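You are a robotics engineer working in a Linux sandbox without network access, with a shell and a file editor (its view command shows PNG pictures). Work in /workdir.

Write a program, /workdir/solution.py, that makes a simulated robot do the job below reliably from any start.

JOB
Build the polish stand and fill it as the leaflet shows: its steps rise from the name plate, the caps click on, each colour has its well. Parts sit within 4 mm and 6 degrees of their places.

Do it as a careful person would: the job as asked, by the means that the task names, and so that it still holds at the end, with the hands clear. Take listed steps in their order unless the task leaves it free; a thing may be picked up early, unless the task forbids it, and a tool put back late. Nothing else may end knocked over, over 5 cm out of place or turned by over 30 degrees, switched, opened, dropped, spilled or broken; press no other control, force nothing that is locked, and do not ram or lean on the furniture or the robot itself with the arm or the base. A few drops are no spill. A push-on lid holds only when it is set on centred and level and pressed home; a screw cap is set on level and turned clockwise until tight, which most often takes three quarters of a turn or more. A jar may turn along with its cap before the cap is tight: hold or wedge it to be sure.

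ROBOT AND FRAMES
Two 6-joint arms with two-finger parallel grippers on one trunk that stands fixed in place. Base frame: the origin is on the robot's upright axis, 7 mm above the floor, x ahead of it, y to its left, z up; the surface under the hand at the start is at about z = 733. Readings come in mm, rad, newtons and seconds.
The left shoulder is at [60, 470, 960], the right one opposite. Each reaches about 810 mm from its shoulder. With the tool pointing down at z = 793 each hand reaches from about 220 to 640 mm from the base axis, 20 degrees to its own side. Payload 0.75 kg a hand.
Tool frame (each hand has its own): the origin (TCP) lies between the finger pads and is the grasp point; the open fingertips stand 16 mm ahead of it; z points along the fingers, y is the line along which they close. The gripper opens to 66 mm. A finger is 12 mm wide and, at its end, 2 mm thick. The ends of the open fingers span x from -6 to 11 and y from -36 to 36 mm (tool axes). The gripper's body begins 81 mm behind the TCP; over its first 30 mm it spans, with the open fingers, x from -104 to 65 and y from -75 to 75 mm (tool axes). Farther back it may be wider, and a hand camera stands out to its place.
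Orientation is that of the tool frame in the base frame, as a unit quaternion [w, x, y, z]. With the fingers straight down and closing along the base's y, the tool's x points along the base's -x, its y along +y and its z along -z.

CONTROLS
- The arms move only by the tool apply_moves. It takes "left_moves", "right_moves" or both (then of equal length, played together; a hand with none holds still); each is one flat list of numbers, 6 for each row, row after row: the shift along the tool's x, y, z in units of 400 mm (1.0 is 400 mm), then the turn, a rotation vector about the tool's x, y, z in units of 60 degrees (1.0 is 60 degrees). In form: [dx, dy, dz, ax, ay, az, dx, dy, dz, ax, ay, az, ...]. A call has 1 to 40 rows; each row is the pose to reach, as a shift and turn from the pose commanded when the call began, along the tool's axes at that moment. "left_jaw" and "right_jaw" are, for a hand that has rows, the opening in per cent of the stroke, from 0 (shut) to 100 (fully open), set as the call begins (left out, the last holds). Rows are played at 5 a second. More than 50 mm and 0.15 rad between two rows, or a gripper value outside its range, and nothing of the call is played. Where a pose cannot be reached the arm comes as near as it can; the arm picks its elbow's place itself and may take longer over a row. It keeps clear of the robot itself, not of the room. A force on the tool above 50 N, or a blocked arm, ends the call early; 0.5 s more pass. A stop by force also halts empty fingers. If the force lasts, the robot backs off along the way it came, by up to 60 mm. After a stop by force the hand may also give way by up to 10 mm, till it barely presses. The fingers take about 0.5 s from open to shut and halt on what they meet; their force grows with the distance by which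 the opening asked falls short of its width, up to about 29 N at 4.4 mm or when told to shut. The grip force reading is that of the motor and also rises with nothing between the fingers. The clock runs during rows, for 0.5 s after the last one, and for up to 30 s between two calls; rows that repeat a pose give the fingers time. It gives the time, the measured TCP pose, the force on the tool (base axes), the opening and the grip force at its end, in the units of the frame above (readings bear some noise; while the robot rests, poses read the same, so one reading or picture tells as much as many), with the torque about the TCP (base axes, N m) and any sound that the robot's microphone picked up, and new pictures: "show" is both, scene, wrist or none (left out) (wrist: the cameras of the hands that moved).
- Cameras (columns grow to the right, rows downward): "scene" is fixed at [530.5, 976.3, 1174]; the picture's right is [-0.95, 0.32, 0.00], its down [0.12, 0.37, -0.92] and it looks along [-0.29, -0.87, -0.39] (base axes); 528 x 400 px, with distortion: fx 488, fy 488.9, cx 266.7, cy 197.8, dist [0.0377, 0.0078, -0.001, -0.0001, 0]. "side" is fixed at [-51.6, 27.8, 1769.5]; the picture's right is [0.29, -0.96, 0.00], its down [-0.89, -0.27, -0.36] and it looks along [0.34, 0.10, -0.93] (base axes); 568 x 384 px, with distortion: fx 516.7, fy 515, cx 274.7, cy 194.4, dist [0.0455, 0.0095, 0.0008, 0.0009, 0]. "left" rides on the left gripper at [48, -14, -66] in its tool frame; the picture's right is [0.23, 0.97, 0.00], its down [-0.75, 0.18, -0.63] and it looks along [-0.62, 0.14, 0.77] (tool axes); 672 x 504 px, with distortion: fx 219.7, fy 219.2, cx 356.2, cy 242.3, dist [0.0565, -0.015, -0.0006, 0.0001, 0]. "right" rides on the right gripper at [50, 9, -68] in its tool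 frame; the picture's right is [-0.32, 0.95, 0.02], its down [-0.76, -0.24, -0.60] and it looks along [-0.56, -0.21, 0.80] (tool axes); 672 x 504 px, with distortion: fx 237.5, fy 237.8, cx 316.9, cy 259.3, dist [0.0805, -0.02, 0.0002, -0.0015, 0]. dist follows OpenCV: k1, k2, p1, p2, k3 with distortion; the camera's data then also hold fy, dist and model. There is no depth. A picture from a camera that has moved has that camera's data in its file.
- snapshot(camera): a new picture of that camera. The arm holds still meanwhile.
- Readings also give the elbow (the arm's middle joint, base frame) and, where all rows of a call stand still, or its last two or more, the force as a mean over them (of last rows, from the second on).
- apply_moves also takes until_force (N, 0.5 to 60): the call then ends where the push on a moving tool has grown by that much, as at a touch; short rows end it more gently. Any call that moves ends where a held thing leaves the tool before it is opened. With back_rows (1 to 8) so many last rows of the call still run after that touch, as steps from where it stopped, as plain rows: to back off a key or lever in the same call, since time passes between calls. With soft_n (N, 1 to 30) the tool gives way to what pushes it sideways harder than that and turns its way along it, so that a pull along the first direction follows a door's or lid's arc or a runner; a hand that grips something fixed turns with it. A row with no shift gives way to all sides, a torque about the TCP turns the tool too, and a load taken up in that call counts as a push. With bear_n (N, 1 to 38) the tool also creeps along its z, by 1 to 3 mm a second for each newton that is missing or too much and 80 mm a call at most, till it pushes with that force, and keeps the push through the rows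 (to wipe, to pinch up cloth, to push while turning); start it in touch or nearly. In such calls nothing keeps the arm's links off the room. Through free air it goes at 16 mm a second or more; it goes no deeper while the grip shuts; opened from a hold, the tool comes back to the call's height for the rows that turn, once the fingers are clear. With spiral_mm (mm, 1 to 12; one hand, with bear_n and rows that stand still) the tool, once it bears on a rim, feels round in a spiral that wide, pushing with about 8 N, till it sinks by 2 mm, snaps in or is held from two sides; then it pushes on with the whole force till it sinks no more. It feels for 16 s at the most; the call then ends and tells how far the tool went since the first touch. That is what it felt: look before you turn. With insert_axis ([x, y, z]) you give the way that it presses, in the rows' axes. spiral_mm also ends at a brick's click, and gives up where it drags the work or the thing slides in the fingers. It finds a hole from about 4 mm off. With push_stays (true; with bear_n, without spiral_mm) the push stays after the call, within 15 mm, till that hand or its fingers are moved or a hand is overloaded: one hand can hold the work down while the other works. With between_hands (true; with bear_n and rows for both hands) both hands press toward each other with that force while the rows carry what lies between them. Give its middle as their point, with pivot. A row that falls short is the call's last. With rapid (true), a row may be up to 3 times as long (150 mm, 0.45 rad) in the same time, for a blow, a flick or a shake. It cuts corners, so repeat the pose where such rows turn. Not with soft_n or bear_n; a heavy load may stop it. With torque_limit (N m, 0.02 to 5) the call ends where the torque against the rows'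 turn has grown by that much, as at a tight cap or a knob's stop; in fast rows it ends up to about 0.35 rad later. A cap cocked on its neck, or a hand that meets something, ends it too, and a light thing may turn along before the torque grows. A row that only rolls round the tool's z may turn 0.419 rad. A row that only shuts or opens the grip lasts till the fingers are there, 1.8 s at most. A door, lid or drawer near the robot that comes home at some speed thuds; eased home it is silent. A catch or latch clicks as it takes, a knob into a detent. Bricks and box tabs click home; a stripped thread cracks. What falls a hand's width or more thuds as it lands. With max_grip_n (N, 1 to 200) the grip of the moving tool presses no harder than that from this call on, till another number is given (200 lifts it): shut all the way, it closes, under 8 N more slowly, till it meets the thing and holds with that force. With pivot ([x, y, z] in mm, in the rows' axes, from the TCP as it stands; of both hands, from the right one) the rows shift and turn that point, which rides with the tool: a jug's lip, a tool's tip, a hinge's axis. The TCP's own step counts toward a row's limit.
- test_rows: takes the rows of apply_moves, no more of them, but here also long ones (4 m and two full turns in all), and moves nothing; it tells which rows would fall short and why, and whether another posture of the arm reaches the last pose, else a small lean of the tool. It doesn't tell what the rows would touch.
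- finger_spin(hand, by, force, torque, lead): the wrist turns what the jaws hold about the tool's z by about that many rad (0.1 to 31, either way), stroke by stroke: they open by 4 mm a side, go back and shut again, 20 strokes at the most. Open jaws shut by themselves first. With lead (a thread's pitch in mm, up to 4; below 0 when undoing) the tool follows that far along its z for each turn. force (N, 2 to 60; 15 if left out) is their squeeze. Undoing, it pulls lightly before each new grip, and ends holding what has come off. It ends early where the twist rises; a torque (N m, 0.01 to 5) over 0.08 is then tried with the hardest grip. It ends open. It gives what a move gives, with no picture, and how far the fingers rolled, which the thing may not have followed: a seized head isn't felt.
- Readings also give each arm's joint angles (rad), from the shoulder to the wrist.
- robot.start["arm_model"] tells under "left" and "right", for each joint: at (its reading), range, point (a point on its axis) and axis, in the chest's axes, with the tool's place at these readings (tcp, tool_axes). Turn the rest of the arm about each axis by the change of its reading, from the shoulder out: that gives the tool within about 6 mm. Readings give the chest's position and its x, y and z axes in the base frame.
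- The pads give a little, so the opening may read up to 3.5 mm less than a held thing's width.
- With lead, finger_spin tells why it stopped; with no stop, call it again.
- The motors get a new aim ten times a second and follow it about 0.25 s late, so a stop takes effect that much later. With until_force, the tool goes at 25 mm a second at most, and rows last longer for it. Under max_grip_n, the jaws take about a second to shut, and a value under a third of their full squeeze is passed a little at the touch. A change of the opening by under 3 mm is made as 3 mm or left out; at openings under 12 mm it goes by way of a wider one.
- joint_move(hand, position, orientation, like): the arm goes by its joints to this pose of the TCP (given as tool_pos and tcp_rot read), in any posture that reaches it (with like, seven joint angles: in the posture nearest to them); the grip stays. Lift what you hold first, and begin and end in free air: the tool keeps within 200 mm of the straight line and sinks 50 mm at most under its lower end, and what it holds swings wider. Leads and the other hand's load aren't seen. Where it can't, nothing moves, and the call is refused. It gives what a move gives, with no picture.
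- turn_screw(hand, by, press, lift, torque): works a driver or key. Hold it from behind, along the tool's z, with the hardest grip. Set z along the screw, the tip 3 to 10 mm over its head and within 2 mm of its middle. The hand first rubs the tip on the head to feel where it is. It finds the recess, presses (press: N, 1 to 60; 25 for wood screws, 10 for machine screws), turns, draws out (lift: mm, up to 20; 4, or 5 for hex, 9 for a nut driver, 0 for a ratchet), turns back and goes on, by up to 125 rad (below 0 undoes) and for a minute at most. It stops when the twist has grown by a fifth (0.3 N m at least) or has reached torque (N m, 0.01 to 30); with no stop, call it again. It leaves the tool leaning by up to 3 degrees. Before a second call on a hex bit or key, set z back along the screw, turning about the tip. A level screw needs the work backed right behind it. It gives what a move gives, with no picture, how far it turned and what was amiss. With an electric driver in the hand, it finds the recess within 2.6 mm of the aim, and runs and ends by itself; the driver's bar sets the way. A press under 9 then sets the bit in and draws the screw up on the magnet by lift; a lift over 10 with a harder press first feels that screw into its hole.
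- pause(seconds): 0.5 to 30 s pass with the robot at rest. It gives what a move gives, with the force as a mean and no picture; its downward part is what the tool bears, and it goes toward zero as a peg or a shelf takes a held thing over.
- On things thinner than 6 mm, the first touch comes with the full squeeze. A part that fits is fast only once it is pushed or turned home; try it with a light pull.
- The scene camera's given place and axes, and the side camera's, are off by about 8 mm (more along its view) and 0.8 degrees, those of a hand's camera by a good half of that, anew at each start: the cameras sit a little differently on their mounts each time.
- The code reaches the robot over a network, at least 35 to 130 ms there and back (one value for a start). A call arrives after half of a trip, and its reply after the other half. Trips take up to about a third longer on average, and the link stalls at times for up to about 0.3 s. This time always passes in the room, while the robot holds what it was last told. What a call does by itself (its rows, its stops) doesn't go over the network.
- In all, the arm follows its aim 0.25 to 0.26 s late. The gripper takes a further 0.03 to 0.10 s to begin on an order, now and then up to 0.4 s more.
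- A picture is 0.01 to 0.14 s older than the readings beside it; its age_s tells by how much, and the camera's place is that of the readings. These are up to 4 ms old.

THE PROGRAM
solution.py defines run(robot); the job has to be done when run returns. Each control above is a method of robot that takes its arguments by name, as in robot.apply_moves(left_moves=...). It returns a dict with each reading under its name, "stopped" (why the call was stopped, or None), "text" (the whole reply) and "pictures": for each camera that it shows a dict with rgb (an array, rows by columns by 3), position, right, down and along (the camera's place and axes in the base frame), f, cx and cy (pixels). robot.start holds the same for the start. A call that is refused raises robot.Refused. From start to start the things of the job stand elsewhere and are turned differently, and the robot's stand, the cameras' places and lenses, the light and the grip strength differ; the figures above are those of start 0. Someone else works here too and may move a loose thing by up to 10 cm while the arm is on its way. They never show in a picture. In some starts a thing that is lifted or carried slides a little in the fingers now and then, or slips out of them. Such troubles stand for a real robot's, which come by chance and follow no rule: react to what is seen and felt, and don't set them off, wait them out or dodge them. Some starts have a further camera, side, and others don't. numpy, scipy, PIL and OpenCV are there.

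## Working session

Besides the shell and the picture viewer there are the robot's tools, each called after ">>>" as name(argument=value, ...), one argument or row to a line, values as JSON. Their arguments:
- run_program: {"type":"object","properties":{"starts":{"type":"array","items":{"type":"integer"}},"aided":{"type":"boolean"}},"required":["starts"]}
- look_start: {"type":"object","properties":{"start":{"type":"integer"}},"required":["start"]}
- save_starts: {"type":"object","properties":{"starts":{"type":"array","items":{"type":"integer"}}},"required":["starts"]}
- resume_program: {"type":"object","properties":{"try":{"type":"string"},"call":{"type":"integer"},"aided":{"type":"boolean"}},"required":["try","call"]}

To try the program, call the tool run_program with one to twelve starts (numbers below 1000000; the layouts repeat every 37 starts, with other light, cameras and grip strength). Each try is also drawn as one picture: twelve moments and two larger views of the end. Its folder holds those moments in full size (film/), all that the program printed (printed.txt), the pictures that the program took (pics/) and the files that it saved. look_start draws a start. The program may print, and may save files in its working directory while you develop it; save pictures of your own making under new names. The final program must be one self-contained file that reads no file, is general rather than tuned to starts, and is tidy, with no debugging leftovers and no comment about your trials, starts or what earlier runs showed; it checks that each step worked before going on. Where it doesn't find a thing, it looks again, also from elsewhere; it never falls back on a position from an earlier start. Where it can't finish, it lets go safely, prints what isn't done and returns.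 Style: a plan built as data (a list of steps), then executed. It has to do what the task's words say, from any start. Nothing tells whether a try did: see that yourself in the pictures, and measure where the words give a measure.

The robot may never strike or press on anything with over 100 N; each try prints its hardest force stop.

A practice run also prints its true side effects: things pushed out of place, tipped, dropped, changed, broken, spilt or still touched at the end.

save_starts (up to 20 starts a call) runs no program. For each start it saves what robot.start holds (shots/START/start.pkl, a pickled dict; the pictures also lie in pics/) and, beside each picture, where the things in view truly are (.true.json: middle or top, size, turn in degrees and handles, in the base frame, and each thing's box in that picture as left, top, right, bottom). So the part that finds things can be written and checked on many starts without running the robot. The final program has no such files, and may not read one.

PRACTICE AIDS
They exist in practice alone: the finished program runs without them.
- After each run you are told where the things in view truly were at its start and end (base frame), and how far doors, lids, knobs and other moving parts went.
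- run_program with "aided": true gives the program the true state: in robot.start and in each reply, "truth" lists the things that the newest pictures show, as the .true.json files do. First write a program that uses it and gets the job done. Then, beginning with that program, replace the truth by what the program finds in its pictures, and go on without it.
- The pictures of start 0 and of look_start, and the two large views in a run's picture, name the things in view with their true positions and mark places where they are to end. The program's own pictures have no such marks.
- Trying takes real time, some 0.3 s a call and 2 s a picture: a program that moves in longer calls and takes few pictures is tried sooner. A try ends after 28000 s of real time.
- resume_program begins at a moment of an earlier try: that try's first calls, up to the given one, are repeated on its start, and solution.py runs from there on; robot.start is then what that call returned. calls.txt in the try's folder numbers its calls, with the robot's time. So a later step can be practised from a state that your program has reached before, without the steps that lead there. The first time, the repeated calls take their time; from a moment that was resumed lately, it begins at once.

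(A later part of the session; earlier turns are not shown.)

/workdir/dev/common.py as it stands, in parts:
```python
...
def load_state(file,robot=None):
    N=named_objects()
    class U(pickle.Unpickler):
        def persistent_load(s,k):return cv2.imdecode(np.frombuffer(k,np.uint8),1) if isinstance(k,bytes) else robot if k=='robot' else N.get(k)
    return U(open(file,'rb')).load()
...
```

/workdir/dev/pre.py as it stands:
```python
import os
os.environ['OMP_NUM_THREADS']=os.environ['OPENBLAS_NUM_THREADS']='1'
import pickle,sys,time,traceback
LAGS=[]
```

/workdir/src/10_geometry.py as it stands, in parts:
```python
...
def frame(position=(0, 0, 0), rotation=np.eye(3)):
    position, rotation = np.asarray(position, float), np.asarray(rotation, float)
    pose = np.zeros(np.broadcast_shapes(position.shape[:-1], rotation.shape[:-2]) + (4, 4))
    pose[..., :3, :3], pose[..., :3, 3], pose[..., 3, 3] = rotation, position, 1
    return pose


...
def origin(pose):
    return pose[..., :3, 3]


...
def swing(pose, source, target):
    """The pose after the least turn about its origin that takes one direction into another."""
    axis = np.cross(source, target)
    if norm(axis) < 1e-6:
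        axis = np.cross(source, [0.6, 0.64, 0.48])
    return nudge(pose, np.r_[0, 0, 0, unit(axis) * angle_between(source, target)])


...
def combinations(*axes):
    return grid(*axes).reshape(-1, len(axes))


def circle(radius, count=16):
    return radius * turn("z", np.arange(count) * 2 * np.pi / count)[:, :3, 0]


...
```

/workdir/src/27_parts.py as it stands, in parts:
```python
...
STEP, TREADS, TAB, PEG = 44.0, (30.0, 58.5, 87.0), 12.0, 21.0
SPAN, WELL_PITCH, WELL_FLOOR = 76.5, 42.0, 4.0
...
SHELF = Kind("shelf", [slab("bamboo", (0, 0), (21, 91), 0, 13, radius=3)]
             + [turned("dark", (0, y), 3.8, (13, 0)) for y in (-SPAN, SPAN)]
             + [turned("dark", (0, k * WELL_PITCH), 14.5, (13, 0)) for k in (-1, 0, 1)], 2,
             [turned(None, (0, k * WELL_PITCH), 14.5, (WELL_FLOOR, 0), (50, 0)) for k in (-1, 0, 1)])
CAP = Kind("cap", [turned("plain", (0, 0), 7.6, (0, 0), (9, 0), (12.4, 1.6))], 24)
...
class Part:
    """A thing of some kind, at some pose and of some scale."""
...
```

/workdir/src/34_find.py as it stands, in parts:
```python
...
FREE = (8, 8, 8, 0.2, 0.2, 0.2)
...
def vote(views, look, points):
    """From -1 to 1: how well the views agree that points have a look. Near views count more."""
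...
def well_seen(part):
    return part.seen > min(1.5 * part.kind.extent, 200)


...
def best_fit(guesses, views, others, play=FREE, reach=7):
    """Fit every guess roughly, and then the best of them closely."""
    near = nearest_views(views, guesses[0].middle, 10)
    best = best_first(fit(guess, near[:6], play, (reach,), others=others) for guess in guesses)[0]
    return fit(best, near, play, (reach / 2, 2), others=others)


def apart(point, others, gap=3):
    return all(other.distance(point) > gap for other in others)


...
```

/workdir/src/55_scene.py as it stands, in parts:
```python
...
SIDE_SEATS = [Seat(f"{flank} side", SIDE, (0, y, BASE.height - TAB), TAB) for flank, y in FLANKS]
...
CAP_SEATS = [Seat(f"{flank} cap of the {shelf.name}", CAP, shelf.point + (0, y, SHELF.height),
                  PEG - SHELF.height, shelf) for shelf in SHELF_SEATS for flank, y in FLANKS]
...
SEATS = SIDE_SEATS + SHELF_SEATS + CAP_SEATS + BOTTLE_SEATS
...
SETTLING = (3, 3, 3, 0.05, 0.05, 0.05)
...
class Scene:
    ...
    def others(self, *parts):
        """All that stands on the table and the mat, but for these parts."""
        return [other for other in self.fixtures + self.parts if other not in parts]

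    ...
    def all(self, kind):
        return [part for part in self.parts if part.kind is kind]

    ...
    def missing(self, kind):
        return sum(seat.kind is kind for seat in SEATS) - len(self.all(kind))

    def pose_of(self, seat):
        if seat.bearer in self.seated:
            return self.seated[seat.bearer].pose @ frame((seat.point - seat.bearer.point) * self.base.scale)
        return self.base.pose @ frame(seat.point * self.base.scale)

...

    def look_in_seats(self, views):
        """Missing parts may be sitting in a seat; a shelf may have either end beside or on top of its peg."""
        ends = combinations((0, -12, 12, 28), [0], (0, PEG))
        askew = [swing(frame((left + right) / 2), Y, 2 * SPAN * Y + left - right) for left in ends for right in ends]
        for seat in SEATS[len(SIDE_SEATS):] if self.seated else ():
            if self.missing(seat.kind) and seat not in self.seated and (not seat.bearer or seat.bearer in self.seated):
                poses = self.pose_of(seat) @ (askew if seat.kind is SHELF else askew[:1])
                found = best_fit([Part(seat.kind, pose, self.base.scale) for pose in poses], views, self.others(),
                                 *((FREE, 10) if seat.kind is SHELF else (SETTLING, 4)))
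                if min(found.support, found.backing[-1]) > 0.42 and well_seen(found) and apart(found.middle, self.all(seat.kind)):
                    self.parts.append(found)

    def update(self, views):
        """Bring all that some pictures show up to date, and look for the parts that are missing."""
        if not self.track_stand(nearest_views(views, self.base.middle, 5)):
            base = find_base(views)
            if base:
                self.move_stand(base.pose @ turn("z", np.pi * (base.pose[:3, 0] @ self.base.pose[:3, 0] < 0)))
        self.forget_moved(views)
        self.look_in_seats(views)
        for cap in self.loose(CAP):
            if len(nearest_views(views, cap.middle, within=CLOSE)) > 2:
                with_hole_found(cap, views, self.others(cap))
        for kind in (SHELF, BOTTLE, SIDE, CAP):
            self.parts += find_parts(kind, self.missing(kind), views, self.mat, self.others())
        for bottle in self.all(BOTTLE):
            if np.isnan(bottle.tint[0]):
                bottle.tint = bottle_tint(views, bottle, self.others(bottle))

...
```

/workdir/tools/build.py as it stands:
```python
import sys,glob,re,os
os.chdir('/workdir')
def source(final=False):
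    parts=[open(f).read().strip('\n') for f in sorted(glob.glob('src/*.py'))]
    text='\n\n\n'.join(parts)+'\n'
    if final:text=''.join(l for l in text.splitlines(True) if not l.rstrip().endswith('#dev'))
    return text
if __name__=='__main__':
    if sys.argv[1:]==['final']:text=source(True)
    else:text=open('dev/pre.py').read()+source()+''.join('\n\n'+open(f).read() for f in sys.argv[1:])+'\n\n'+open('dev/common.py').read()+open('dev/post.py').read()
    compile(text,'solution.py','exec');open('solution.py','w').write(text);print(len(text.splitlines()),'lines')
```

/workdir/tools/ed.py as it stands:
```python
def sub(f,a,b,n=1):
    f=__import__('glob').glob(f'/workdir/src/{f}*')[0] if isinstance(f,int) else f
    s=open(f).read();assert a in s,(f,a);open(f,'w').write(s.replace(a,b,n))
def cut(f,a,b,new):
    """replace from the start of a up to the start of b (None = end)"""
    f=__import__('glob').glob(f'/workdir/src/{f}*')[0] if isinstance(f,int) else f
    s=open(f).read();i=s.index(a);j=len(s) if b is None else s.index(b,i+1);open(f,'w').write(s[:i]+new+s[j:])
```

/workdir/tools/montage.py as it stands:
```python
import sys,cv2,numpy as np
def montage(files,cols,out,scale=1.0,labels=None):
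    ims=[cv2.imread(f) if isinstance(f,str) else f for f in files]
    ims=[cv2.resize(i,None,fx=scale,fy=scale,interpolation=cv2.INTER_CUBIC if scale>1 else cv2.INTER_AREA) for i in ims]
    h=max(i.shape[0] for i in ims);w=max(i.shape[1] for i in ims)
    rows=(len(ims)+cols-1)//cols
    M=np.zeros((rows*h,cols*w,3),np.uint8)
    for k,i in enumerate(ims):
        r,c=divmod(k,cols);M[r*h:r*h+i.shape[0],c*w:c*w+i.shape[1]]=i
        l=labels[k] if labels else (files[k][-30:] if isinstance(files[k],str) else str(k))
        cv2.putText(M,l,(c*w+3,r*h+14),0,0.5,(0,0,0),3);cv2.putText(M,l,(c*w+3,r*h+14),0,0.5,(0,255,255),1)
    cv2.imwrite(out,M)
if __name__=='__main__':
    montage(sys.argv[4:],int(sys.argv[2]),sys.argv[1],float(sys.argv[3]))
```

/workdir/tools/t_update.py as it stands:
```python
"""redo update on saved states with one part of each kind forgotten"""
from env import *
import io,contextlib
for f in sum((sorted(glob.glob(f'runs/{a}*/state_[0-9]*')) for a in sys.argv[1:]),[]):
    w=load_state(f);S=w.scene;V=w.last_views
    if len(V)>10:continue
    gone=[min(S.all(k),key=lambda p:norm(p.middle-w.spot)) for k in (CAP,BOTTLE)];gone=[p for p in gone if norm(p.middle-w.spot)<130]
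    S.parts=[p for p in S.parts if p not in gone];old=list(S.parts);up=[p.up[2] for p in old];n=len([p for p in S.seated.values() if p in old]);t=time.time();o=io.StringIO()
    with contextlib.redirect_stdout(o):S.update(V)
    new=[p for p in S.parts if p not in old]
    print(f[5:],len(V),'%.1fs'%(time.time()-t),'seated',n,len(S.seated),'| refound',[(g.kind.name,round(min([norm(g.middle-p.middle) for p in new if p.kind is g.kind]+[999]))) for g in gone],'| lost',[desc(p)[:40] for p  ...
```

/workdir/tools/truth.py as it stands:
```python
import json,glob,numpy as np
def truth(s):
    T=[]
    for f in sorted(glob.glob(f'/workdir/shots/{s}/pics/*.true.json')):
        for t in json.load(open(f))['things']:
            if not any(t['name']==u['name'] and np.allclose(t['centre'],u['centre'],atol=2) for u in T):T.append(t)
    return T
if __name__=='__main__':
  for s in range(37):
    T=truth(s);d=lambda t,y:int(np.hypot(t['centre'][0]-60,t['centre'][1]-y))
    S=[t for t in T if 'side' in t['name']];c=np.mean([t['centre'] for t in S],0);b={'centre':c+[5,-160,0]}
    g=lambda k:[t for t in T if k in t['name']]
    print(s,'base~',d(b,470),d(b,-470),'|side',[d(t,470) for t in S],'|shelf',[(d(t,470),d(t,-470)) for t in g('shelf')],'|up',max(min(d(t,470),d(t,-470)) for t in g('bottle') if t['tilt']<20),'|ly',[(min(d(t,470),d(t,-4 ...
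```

```bash
cd /workdir && grep -n "def sits_at" -A8 src/27_parts.py; ./py - <<'E'
from env import *
import io,contextlib
real=[];ph=[]
for f in sorted(glob.glob('runs/019*/state_[0-9]*'))+sorted(glob.glob('runs/018*/state_[0-9]*')):
    try: w=load_state(f)
    except Exception as e: continue
    S=w.scene;V=w.last_views
    S.fixtures=[x for x in S.fixtures if x.kind]
    if not V: continue
    for seat in CAP_SEATS:
        if seat.bearer in S.seated:
            oth=S.others(S.seated.get(seat))
            g=best_fit([Part(CAP,S.pose_of(seat),S.base.scale)],V,oth,(0.5,0.5,2,0.01,0.01,0.01),2.5)
            v=vote(V,'copper',g.middle+circle(5.5,8)).mean()
            d=min(norm(x.eye-g.middle) for x in V)
            (real if seat in S.seated else ph).append((g.support,g.seen,v,d,norm(origin(g.pose)-origin(S.pose_of(seat)))))
np.set_printoptions(precision=2,suppress=True)
real=np.array(real);ph=np.array(ph)
print(len(real),len(ph),CAP.extent)
print(np.quantile(real,[0,.05,.2,.5,.95,1],axis=0))
print(ph[np.argsort(-ph[:,0])][:14]); print(ph[:,2].max())
E
```

```text
122:    def sits_at(self, pose, shift, angle):
123-        turned_by = (angle_between(self.up, pose[:3, 2]) if self.kind.round else
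124-                     norm(between(pose @ self.kind.spins, self.pose)[:, 3:], axis=1).min())
125-        return norm(self.middle - self.at(pose).middle) < shift and turned_by < angle
126-
127-    def distance(self, points, hollows=()):
128-        local = self.local(points)
129-        solid = np.min([piece.distance(local) for piece in self.kind.solids], 0)
130-        return self.scale * np.max([solid] + [-piece.distance(local) for piece in hollows], 0)
279 71 9.808159868191384
[[  0.     0.    -0.85  97.92   0.  ]
 [  0.5   10.    -0.37 122.91   0.31]
 [  0.6   27.     0.   149.59   0.47]
 [  0.72  52.     0.55 185.72   0.78]
 [  0.91 128.1    0.97 282.02   1.7 ]
 [  0.96 193.     0.98 472.1    2.38]]
[[  0.7    5.    -0.19 235.52   3.63]
 [  0.52  10.     0.43 124.21   0.34]
 [  0.49  10.    -0.43 140.58   2.62]
 [  0.49  20.    -0.81 109.79   0.6 ]
 [  0.47  20.    -0.93 108.31   0.82]
 [  0.46  20.    -0.93 109.42   0.28]
 [  0.45  29.    -0.78 123.02   1.7 ]
 [  0.44  31.    -0.23 135.74   2.75]
 [  0.43  20.    -0.93 111.21   0.62]
 [  0.4   14.    -0.48 115.76   1.97]
 [  0.39  13.    -0.12 113.42   3.46]
 [  0.39  16.    -0.79 255.92   2.6 ]
 [  0.39  16.    -0.91 296.23   2.36]
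 [  0.38  16.    -0.91 221.35   2.6 ]]
0.4340670780147862
```

```bash
cd /workdir && ./py - <<'E'
from ed import *
cut(55,"    def look_in_seats","    def update",'''    def look_in_seat(self, seat, views):
        """A missing part may be sitting in a seat; a shelf may have either end beside or on top of its peg."""
        poses, terms = self.pose_of(seat)[None], (SETTLING, 4)
        if seat.kind is SHELF:
            ends = combinations((0, -12, 12, 28), [0], (0, PEG))
            poses, terms = poses @ [swing(frame((left + right) / 2), Y, 2 * SPAN * Y + left - right)
                                    for left in ends for right in ends], (FREE, 10)
        found = best_fit([Part(seat.kind, pose, self.base.scale) for pose in poses], views, self.others(), *terms)
        bare = seat.kind is CAP and vote(views, "copper", found.middle + circle(5.5)).mean() < -0.1
        if (min(found.support, found.backing[-1]) > 0.42 and well_seen(found) and not bare
                and apart(found.middle, self.all(seat.kind))):
            self.parts.append(found)

''')
sub(55,"        self.look_in_seats(views)\n",'''        for seat in SEATS[len(SIDE_SEATS):] if self.seated else ():
            if self.missing(seat.kind) and seat not in self.seated and seat.bearer in (None, *self.seated):
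                self.look_in_seat(seat, views)
''')
E
./py tools/t_update.py 019_start3 019_start16 019_start0 019_start14 | cut -c1-230; cat tools/t_find.py; time ./py tools/t_find.py shelf,bottle,side,cap | cut -c1-200
```

```text
019_start3/state_114.pkl 5 0.3s seated 2 2 | refound [] | lost [] | flipped 0 []
019_start3/state_229.pkl 4 3.2s seated 7 6 | refound [('cap', 1), ('bottle', 0)] | lost ['shelf [464.8  44.9 850.9] yaw 2.3 tilt 0'] | flipped 0 ['shelf [467.3  46.7 862.6] yaw 3.0 tilt 7.8 s 1.005 sup 0.78 n 527']
019_start3/state_271.pkl 6 1.2s seated 9 8 | refound [('cap', 0)] | lost ['shelf [464.7  44.3 851.1] yaw 1.8 tilt 0'] | flipped 0 ['shelf [467.   46.4 862.3] yaw 3.7 tilt 8.0 s 1.005 sup 0.79 n 164']
019_start3/state_318.pkl 6 1.1s seated 9 9 | refound [('cap', 0), ('bottle', 0)] | lost [] | flipped 0 []
019_start3/state_363.pkl 6 1.0s seated 9 8 | refound [('cap', 1), ('bottle', 0)] | lost [] | flipped 0 []
019_start3/state_406.pkl 6 1.0s seated 9 8 | refound [('cap', 0), ('bottle', 0)] | lost [] | flipped 0 []
019_start3/state_449.pkl 6 0.9s seated 9 8 | refound [('cap', 0), ('bottle', 0)] | lost [] | flipped 0 []
019_start3/state_492.pkl 6 1.2s seated 9 8 | refound [('cap', 0), ('bottle', 0)] | lost [] | flipped 0 []
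019_start16/state_325.pkl 5 0.5s seated 10 10 | refound [('cap', 2)] | lost [] | flipped 0 []
019_start16/state_484.pkl 4 0.5s seated 18 18 | refound [('cap', 1), ('bottle', 1)] | lost [] | flipped 0 []
019_start14/state_276.pkl 4 0.7s seated 9 9 | refound [('cap', 1), ('bottle', 2)] | lost [] | flipped 0 []
019_start14/state_282.pkl 4 1.2s seated 9 9 | refound [('cap', 1), ('bottle', 1)] | lost [] | flipped 0 []
019_start14/state_288.pkl 4 0.6s seated 9 9 | refound [('cap', 2), ('bottle', 1)] | lost [] | flipped 0 []
019_start14/state_294.pkl 4 0.6s seated 9 9 | refound [('cap', 1), ('bottle', 1)] | lost [] | flipped 0 []
019_start14/state_300.pkl 4 0.6s seated 9 9 | refound [('cap', 1), ('bottle', 0)] | lost [] | flipped 0 []
019_start14/state_306.pkl 4 0.6s seated 9 9 | refound [('cap', 1), ('bottle', 1)] | lost [] | flipped 0 []
from data import *
import io,contextlib
which=sys.argv[1].split(',');SS=[int(x) for x in sys.argv[2:]] or STARTS
for s in SS:
    A,V,C=load(s);f=f'runs/011_start{s}/found.pkl'
    F=pickle.load(open(f,'rb')) if os.path.exists(f) else {}
    K={k.name:k for k in(BASE,SIDE,SHELF,CAP,BOTTLE,LEAFLET,BASIN)}
    def get(n):
        out=[]
        for d in F.get(n,[]):p=Part(K[n],None);p.__dict__.update(d,kind=K[n]);out.append(p)
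        return out
    def put(n,P):F[n]=[dict(p.__dict__,kind=None) for p in P];pickle.dump(F,open(f,'wb'))
    if 'base' not in F or 'base' in which:
        b=find_base(V)
        if b.pose[0,0]<0:b.pose=b.pose@turn('z',np.pi)
        put('base',[b])
    base=get('base')[0];mat=Part(MAT,base.pose,base.scale);rack=Part(RACK,base.pose,base.scale)
    if 'leaflet' in which:t=time.time();l=find_leaflet(calib(s,A,V),mat.lowest);print(s,desc(l),time.time()-t);put('leaflet',[l])
    if 'basin' in which:t=time.time();l=find_parts(BASIN,1,V,mat,[base]);print(s,[(desc(x),carry(inverse(base.pose),origin(x.pose))) for x in l],round(time.time()-t,1));put('basin',l)
    known=[base,rack]+get('leaflet')+get('basin')
    for n,fn in(('shelf',find_shelves),('bottle',find_bottles),('side',find_sides),('cap',find_caps)):
        if n in which:
            t=time.time();o=io.StringIO()
            with contextlib.redirect_stdout(o if len(SS)>2 else sys.stdout):P=find_parts(K[n],dict(shelf=3,bottle=9,side=2,cap=int(os.environ.get('NC',6)))[n],V,mat,known)
            put(n,P);T=[x for x in truth(s) if n in x['name']]
            print(s,n,len(P),'of',len(T),'%.1fs'%(time.time()-t),'sup',np.array([p.support for p in P]),'err',np.array([min([norm(p.middle-x['centre']) for p in P]+[999]) for x in T]).round(1))
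        known=known+get(n)
1 shelf 3 of 3 1.0s sup [0.87 0.84 0.8 ] err [3.2 3.  2.7]
1 bottle 9 of 9 1.0s sup [0.84 0.8  0.82 0.92 0.82 0.81 0.83 0.84 0.86] err [2.6 3.4 3.4 3.1 3.4 3.3 3.3 3.7 3.1]
1 side 2 of 2 0.5s sup [0.7  0.66] err [3.7 3.6]
1 cap 6 of 2 1.7s sup [0.83 0.82 0.8  0.8  0.75 0.74] err [3.8 3.5]
2 shelf 3 of 3 0.9s sup [0.88 0.85 0.8 ] err [4.9 3.9 3.6]
2 bottle 9 of 9 1.0s sup [0.73 0.83 0.79 0.84 0.7  0.78 0.74 0.67 0.73] err [6.2 4.5 4.7 4.3 5.  4.5 5.  5.9 4.9]
2 side 2 of 2 0.6s sup [0.7  0.68] err [4.8 4.8]
2 cap 6 of 2 1.8s sup [0.89 0.83 0.83 0.79 0.8  0.74] err [4.9 6.4]
5 shelf 3 of 3 1.0s sup [0.79 0.82 0.77] err [2.5 1.2 1.6]
5 bottle 9 of 9 1.2s sup [0.79 0.73 0.78 0.68 0.76 0.71 0.82 0.7  0.65] err [2.8 2.  2.4 2.  1.8 2.5 2.  1.8 2.3]
5 side 2 of 2 0.7s sup [0.58 0.63] err [2.1 2.2]
5 cap 6 of 2 1.8s sup [0.76 0.7  0.68 0.65 0.64 0.52] err [1.8 2.1]
8 shelf 3 of 3 1.0s sup [0.84 0.81 0.83] err [2.7 3.1 4.2]
8 bottle 9 of 9 0.9s sup [0.78 0.83 0.81 0.74 0.78 0.76 0.78 0.78 0.76] err [4.2 3.4 3.7 3.9 4.  3.5 4.  3.  4.2]
8 side 2 of 2 0.8s sup [0.66 0.71] err [2.6 3. ]
8 cap 6 of 2 2.0s sup [0.85 0.83 0.76 0.74 0.72 0.73] err [3.5 3. ]
12 shelf 3 of 3 1.0s sup [0.87 0.78 0.88] err [4.5 6.3 7.4]
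12 bottle 9 of 9 1.0s sup [0.83 0.86 0.79 0.86 0.81 0.8  0.87 0.77 0.8 ] err [8.2 8.1 7.9 8.7 9.1 8.7 9.3 9.2 8. ]
12 side 2 of 2 0.7s sup [0.65 0.63] err [6.3 6.3]
12 cap 6 of 2 1.8s sup [0.83 0.78 0.76 0.68 0.68 0.57] err [5.1 6.5]
17 shelf 3 of 3 1.0s sup [0.89 0.86 0.84] err [6.  3.7 2.4]
17 bottle 9 of 9 1.2s sup [0.78 0.79 0.78 0.83 0.76 0.8  0.85 0.74 0.77] err [5.1 5.7 5.6 3.3 4.2 2.9 4.2 4.6 4.6]
17 side 2 of 2 0.7s sup [0.68 0.68] err [6.7 5.3]
17 cap 6 of 2 1.9s sup [0.81 0.78 0.77 0.76 0.77 0.74] err [8.  6.5]
19 shelf 3 of 3 1.0s sup [0.88 0.83 0.85] err [3.4 4.2 5.3]
19 bottle 9 of 9 1.4s sup [0.77 0.81 0.85 0.87 0.78 0.73 0.89 0.81 0.88] err [5.7 6.  5.  5.9 7.3 5.8 7.  7.1 6.3]
19 side 2 of 2 0.7s sup [0.7 0.7] err [5.2 5.2]
19 cap 6 of 2 1.8s sup [0.9  0.85 0.83 0.82 0.77 0.77] err [4.2 5.7]
23 shelf 3 of 3 1.0s sup [0.77 0.83 0.79] err [6.4 3.5 4. ]
23 bottle 9 of 9 1.8s sup [0.74 0.77 0.72 0.72 0.75 0.72 0.81 0.81 0.78] err [5.4 5.  6.5 5.9 5.2 5.7 5.8 3.8 6.4]
23 side 2 of 2 0.8s sup [0.64 0.67] err [5.7 5.7]
23 cap 6 of 2 2.0s sup [0.82 0.79 0.78 0.75 0.69 0.69] err [7.2 7. ]
24 shelf 3 of 3 1.0s sup [0.87 0.82 0.81] err [5.9 4.8 3. ]
24 bottle 9 of 9 1.2s sup [0.84 0.82 0.81 0.75 0.76 0.74 0.78 0.7  0.79] err [3.5 3.  5.6 3.1 3.6 3.9 3.8 3.5 3.4]
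24 side 2 of 2 0.7s sup [0.61 0.65] err [5.6 5. ]
24 cap 6 of 2 1.7s sup [0.79 0.73 0.73 0.7  0.64 0.51] err [4.9 6.5]
27 shelf 3 of 3 1.0s sup [0.88 0.81 0.83] err [3.1 4.4 5.4]
27 bottle 9 of 9 1.1s sup [0.77 0.71 0.79 0.81 0.78 0.8  0.68 0.76 0.8 ] err [6.3 7.4 5.3 7.9 6.5 7.4 6.8 6.9 5.8]
27 side 2 of 2 0.6s sup [0.68 0.73] err [4.3 4.6]
27 cap 6 of 2 1.7s sup [0.84 0.83 0.81 0.8  0.79 0.7 ] err [3.9 5.5]
29 shelf 3 of 3 1.1s sup [0.86 0.89 0.86] err [5.8 3.6 2.6]
29 bottle 9 of 9 1.8s sup [0.88 0.88 0.82 0.8  0.83 0.79 0.78 0.86 0.85] err [3.3 3.1 3.3 3.5 2.1 4.7 4.9 2.9 2.7]
29 side 2 of 2 0.7s sup [0.71 0.76] err [4.9 4.7]
29 cap 6 of 2 1.9s sup [0.87 0.87 0.81 0.78 0.76 0.62] err [5.5 6.5]
30 shelf 3 of 3 1.0s sup [0.82 0.77 0.77] err [6.5 3.4 4.3]
30 bottle 9 of 9 1.0s sup [0.77 0.71 0.74 0.8  0.72 0.71 0.68 0.73 0.75] err [5.7 5.2 6.  4.8 4.4 5.6 5.6 4.5 6.3]
30 side 2 of 2 0.6s sup [0.67 0.68] err [5.6 4.8]
30 cap 6 of 2 1.6s sup [0.81 0.79 0.77 0.72 0.72 0.66] err [6.7 4.2]
real	1m2.889s
user	1m2.221s
sys	0m0.355s
```

```bash
cd /workdir && python tools/build.py && wc -l solution.py && df -h . | tail -1 && du -sh runs && cat tools/troubles.sh
```

```text
2109 lines
2109 solution.py
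/dev/vda        252G  6.4G   75G   8% /
4.8G	runs
for d in /workdir/runs/$1*; do echo "== $(basename $d)"; grep -h "TROUBLE\|stuck\|pop\|thud" $d/out.txt | sed 's/TROUBLE //; s/the commanded pose.*//; s/the //g; s/arm was stopped: stopped in//' | cut -c1-150; done
```

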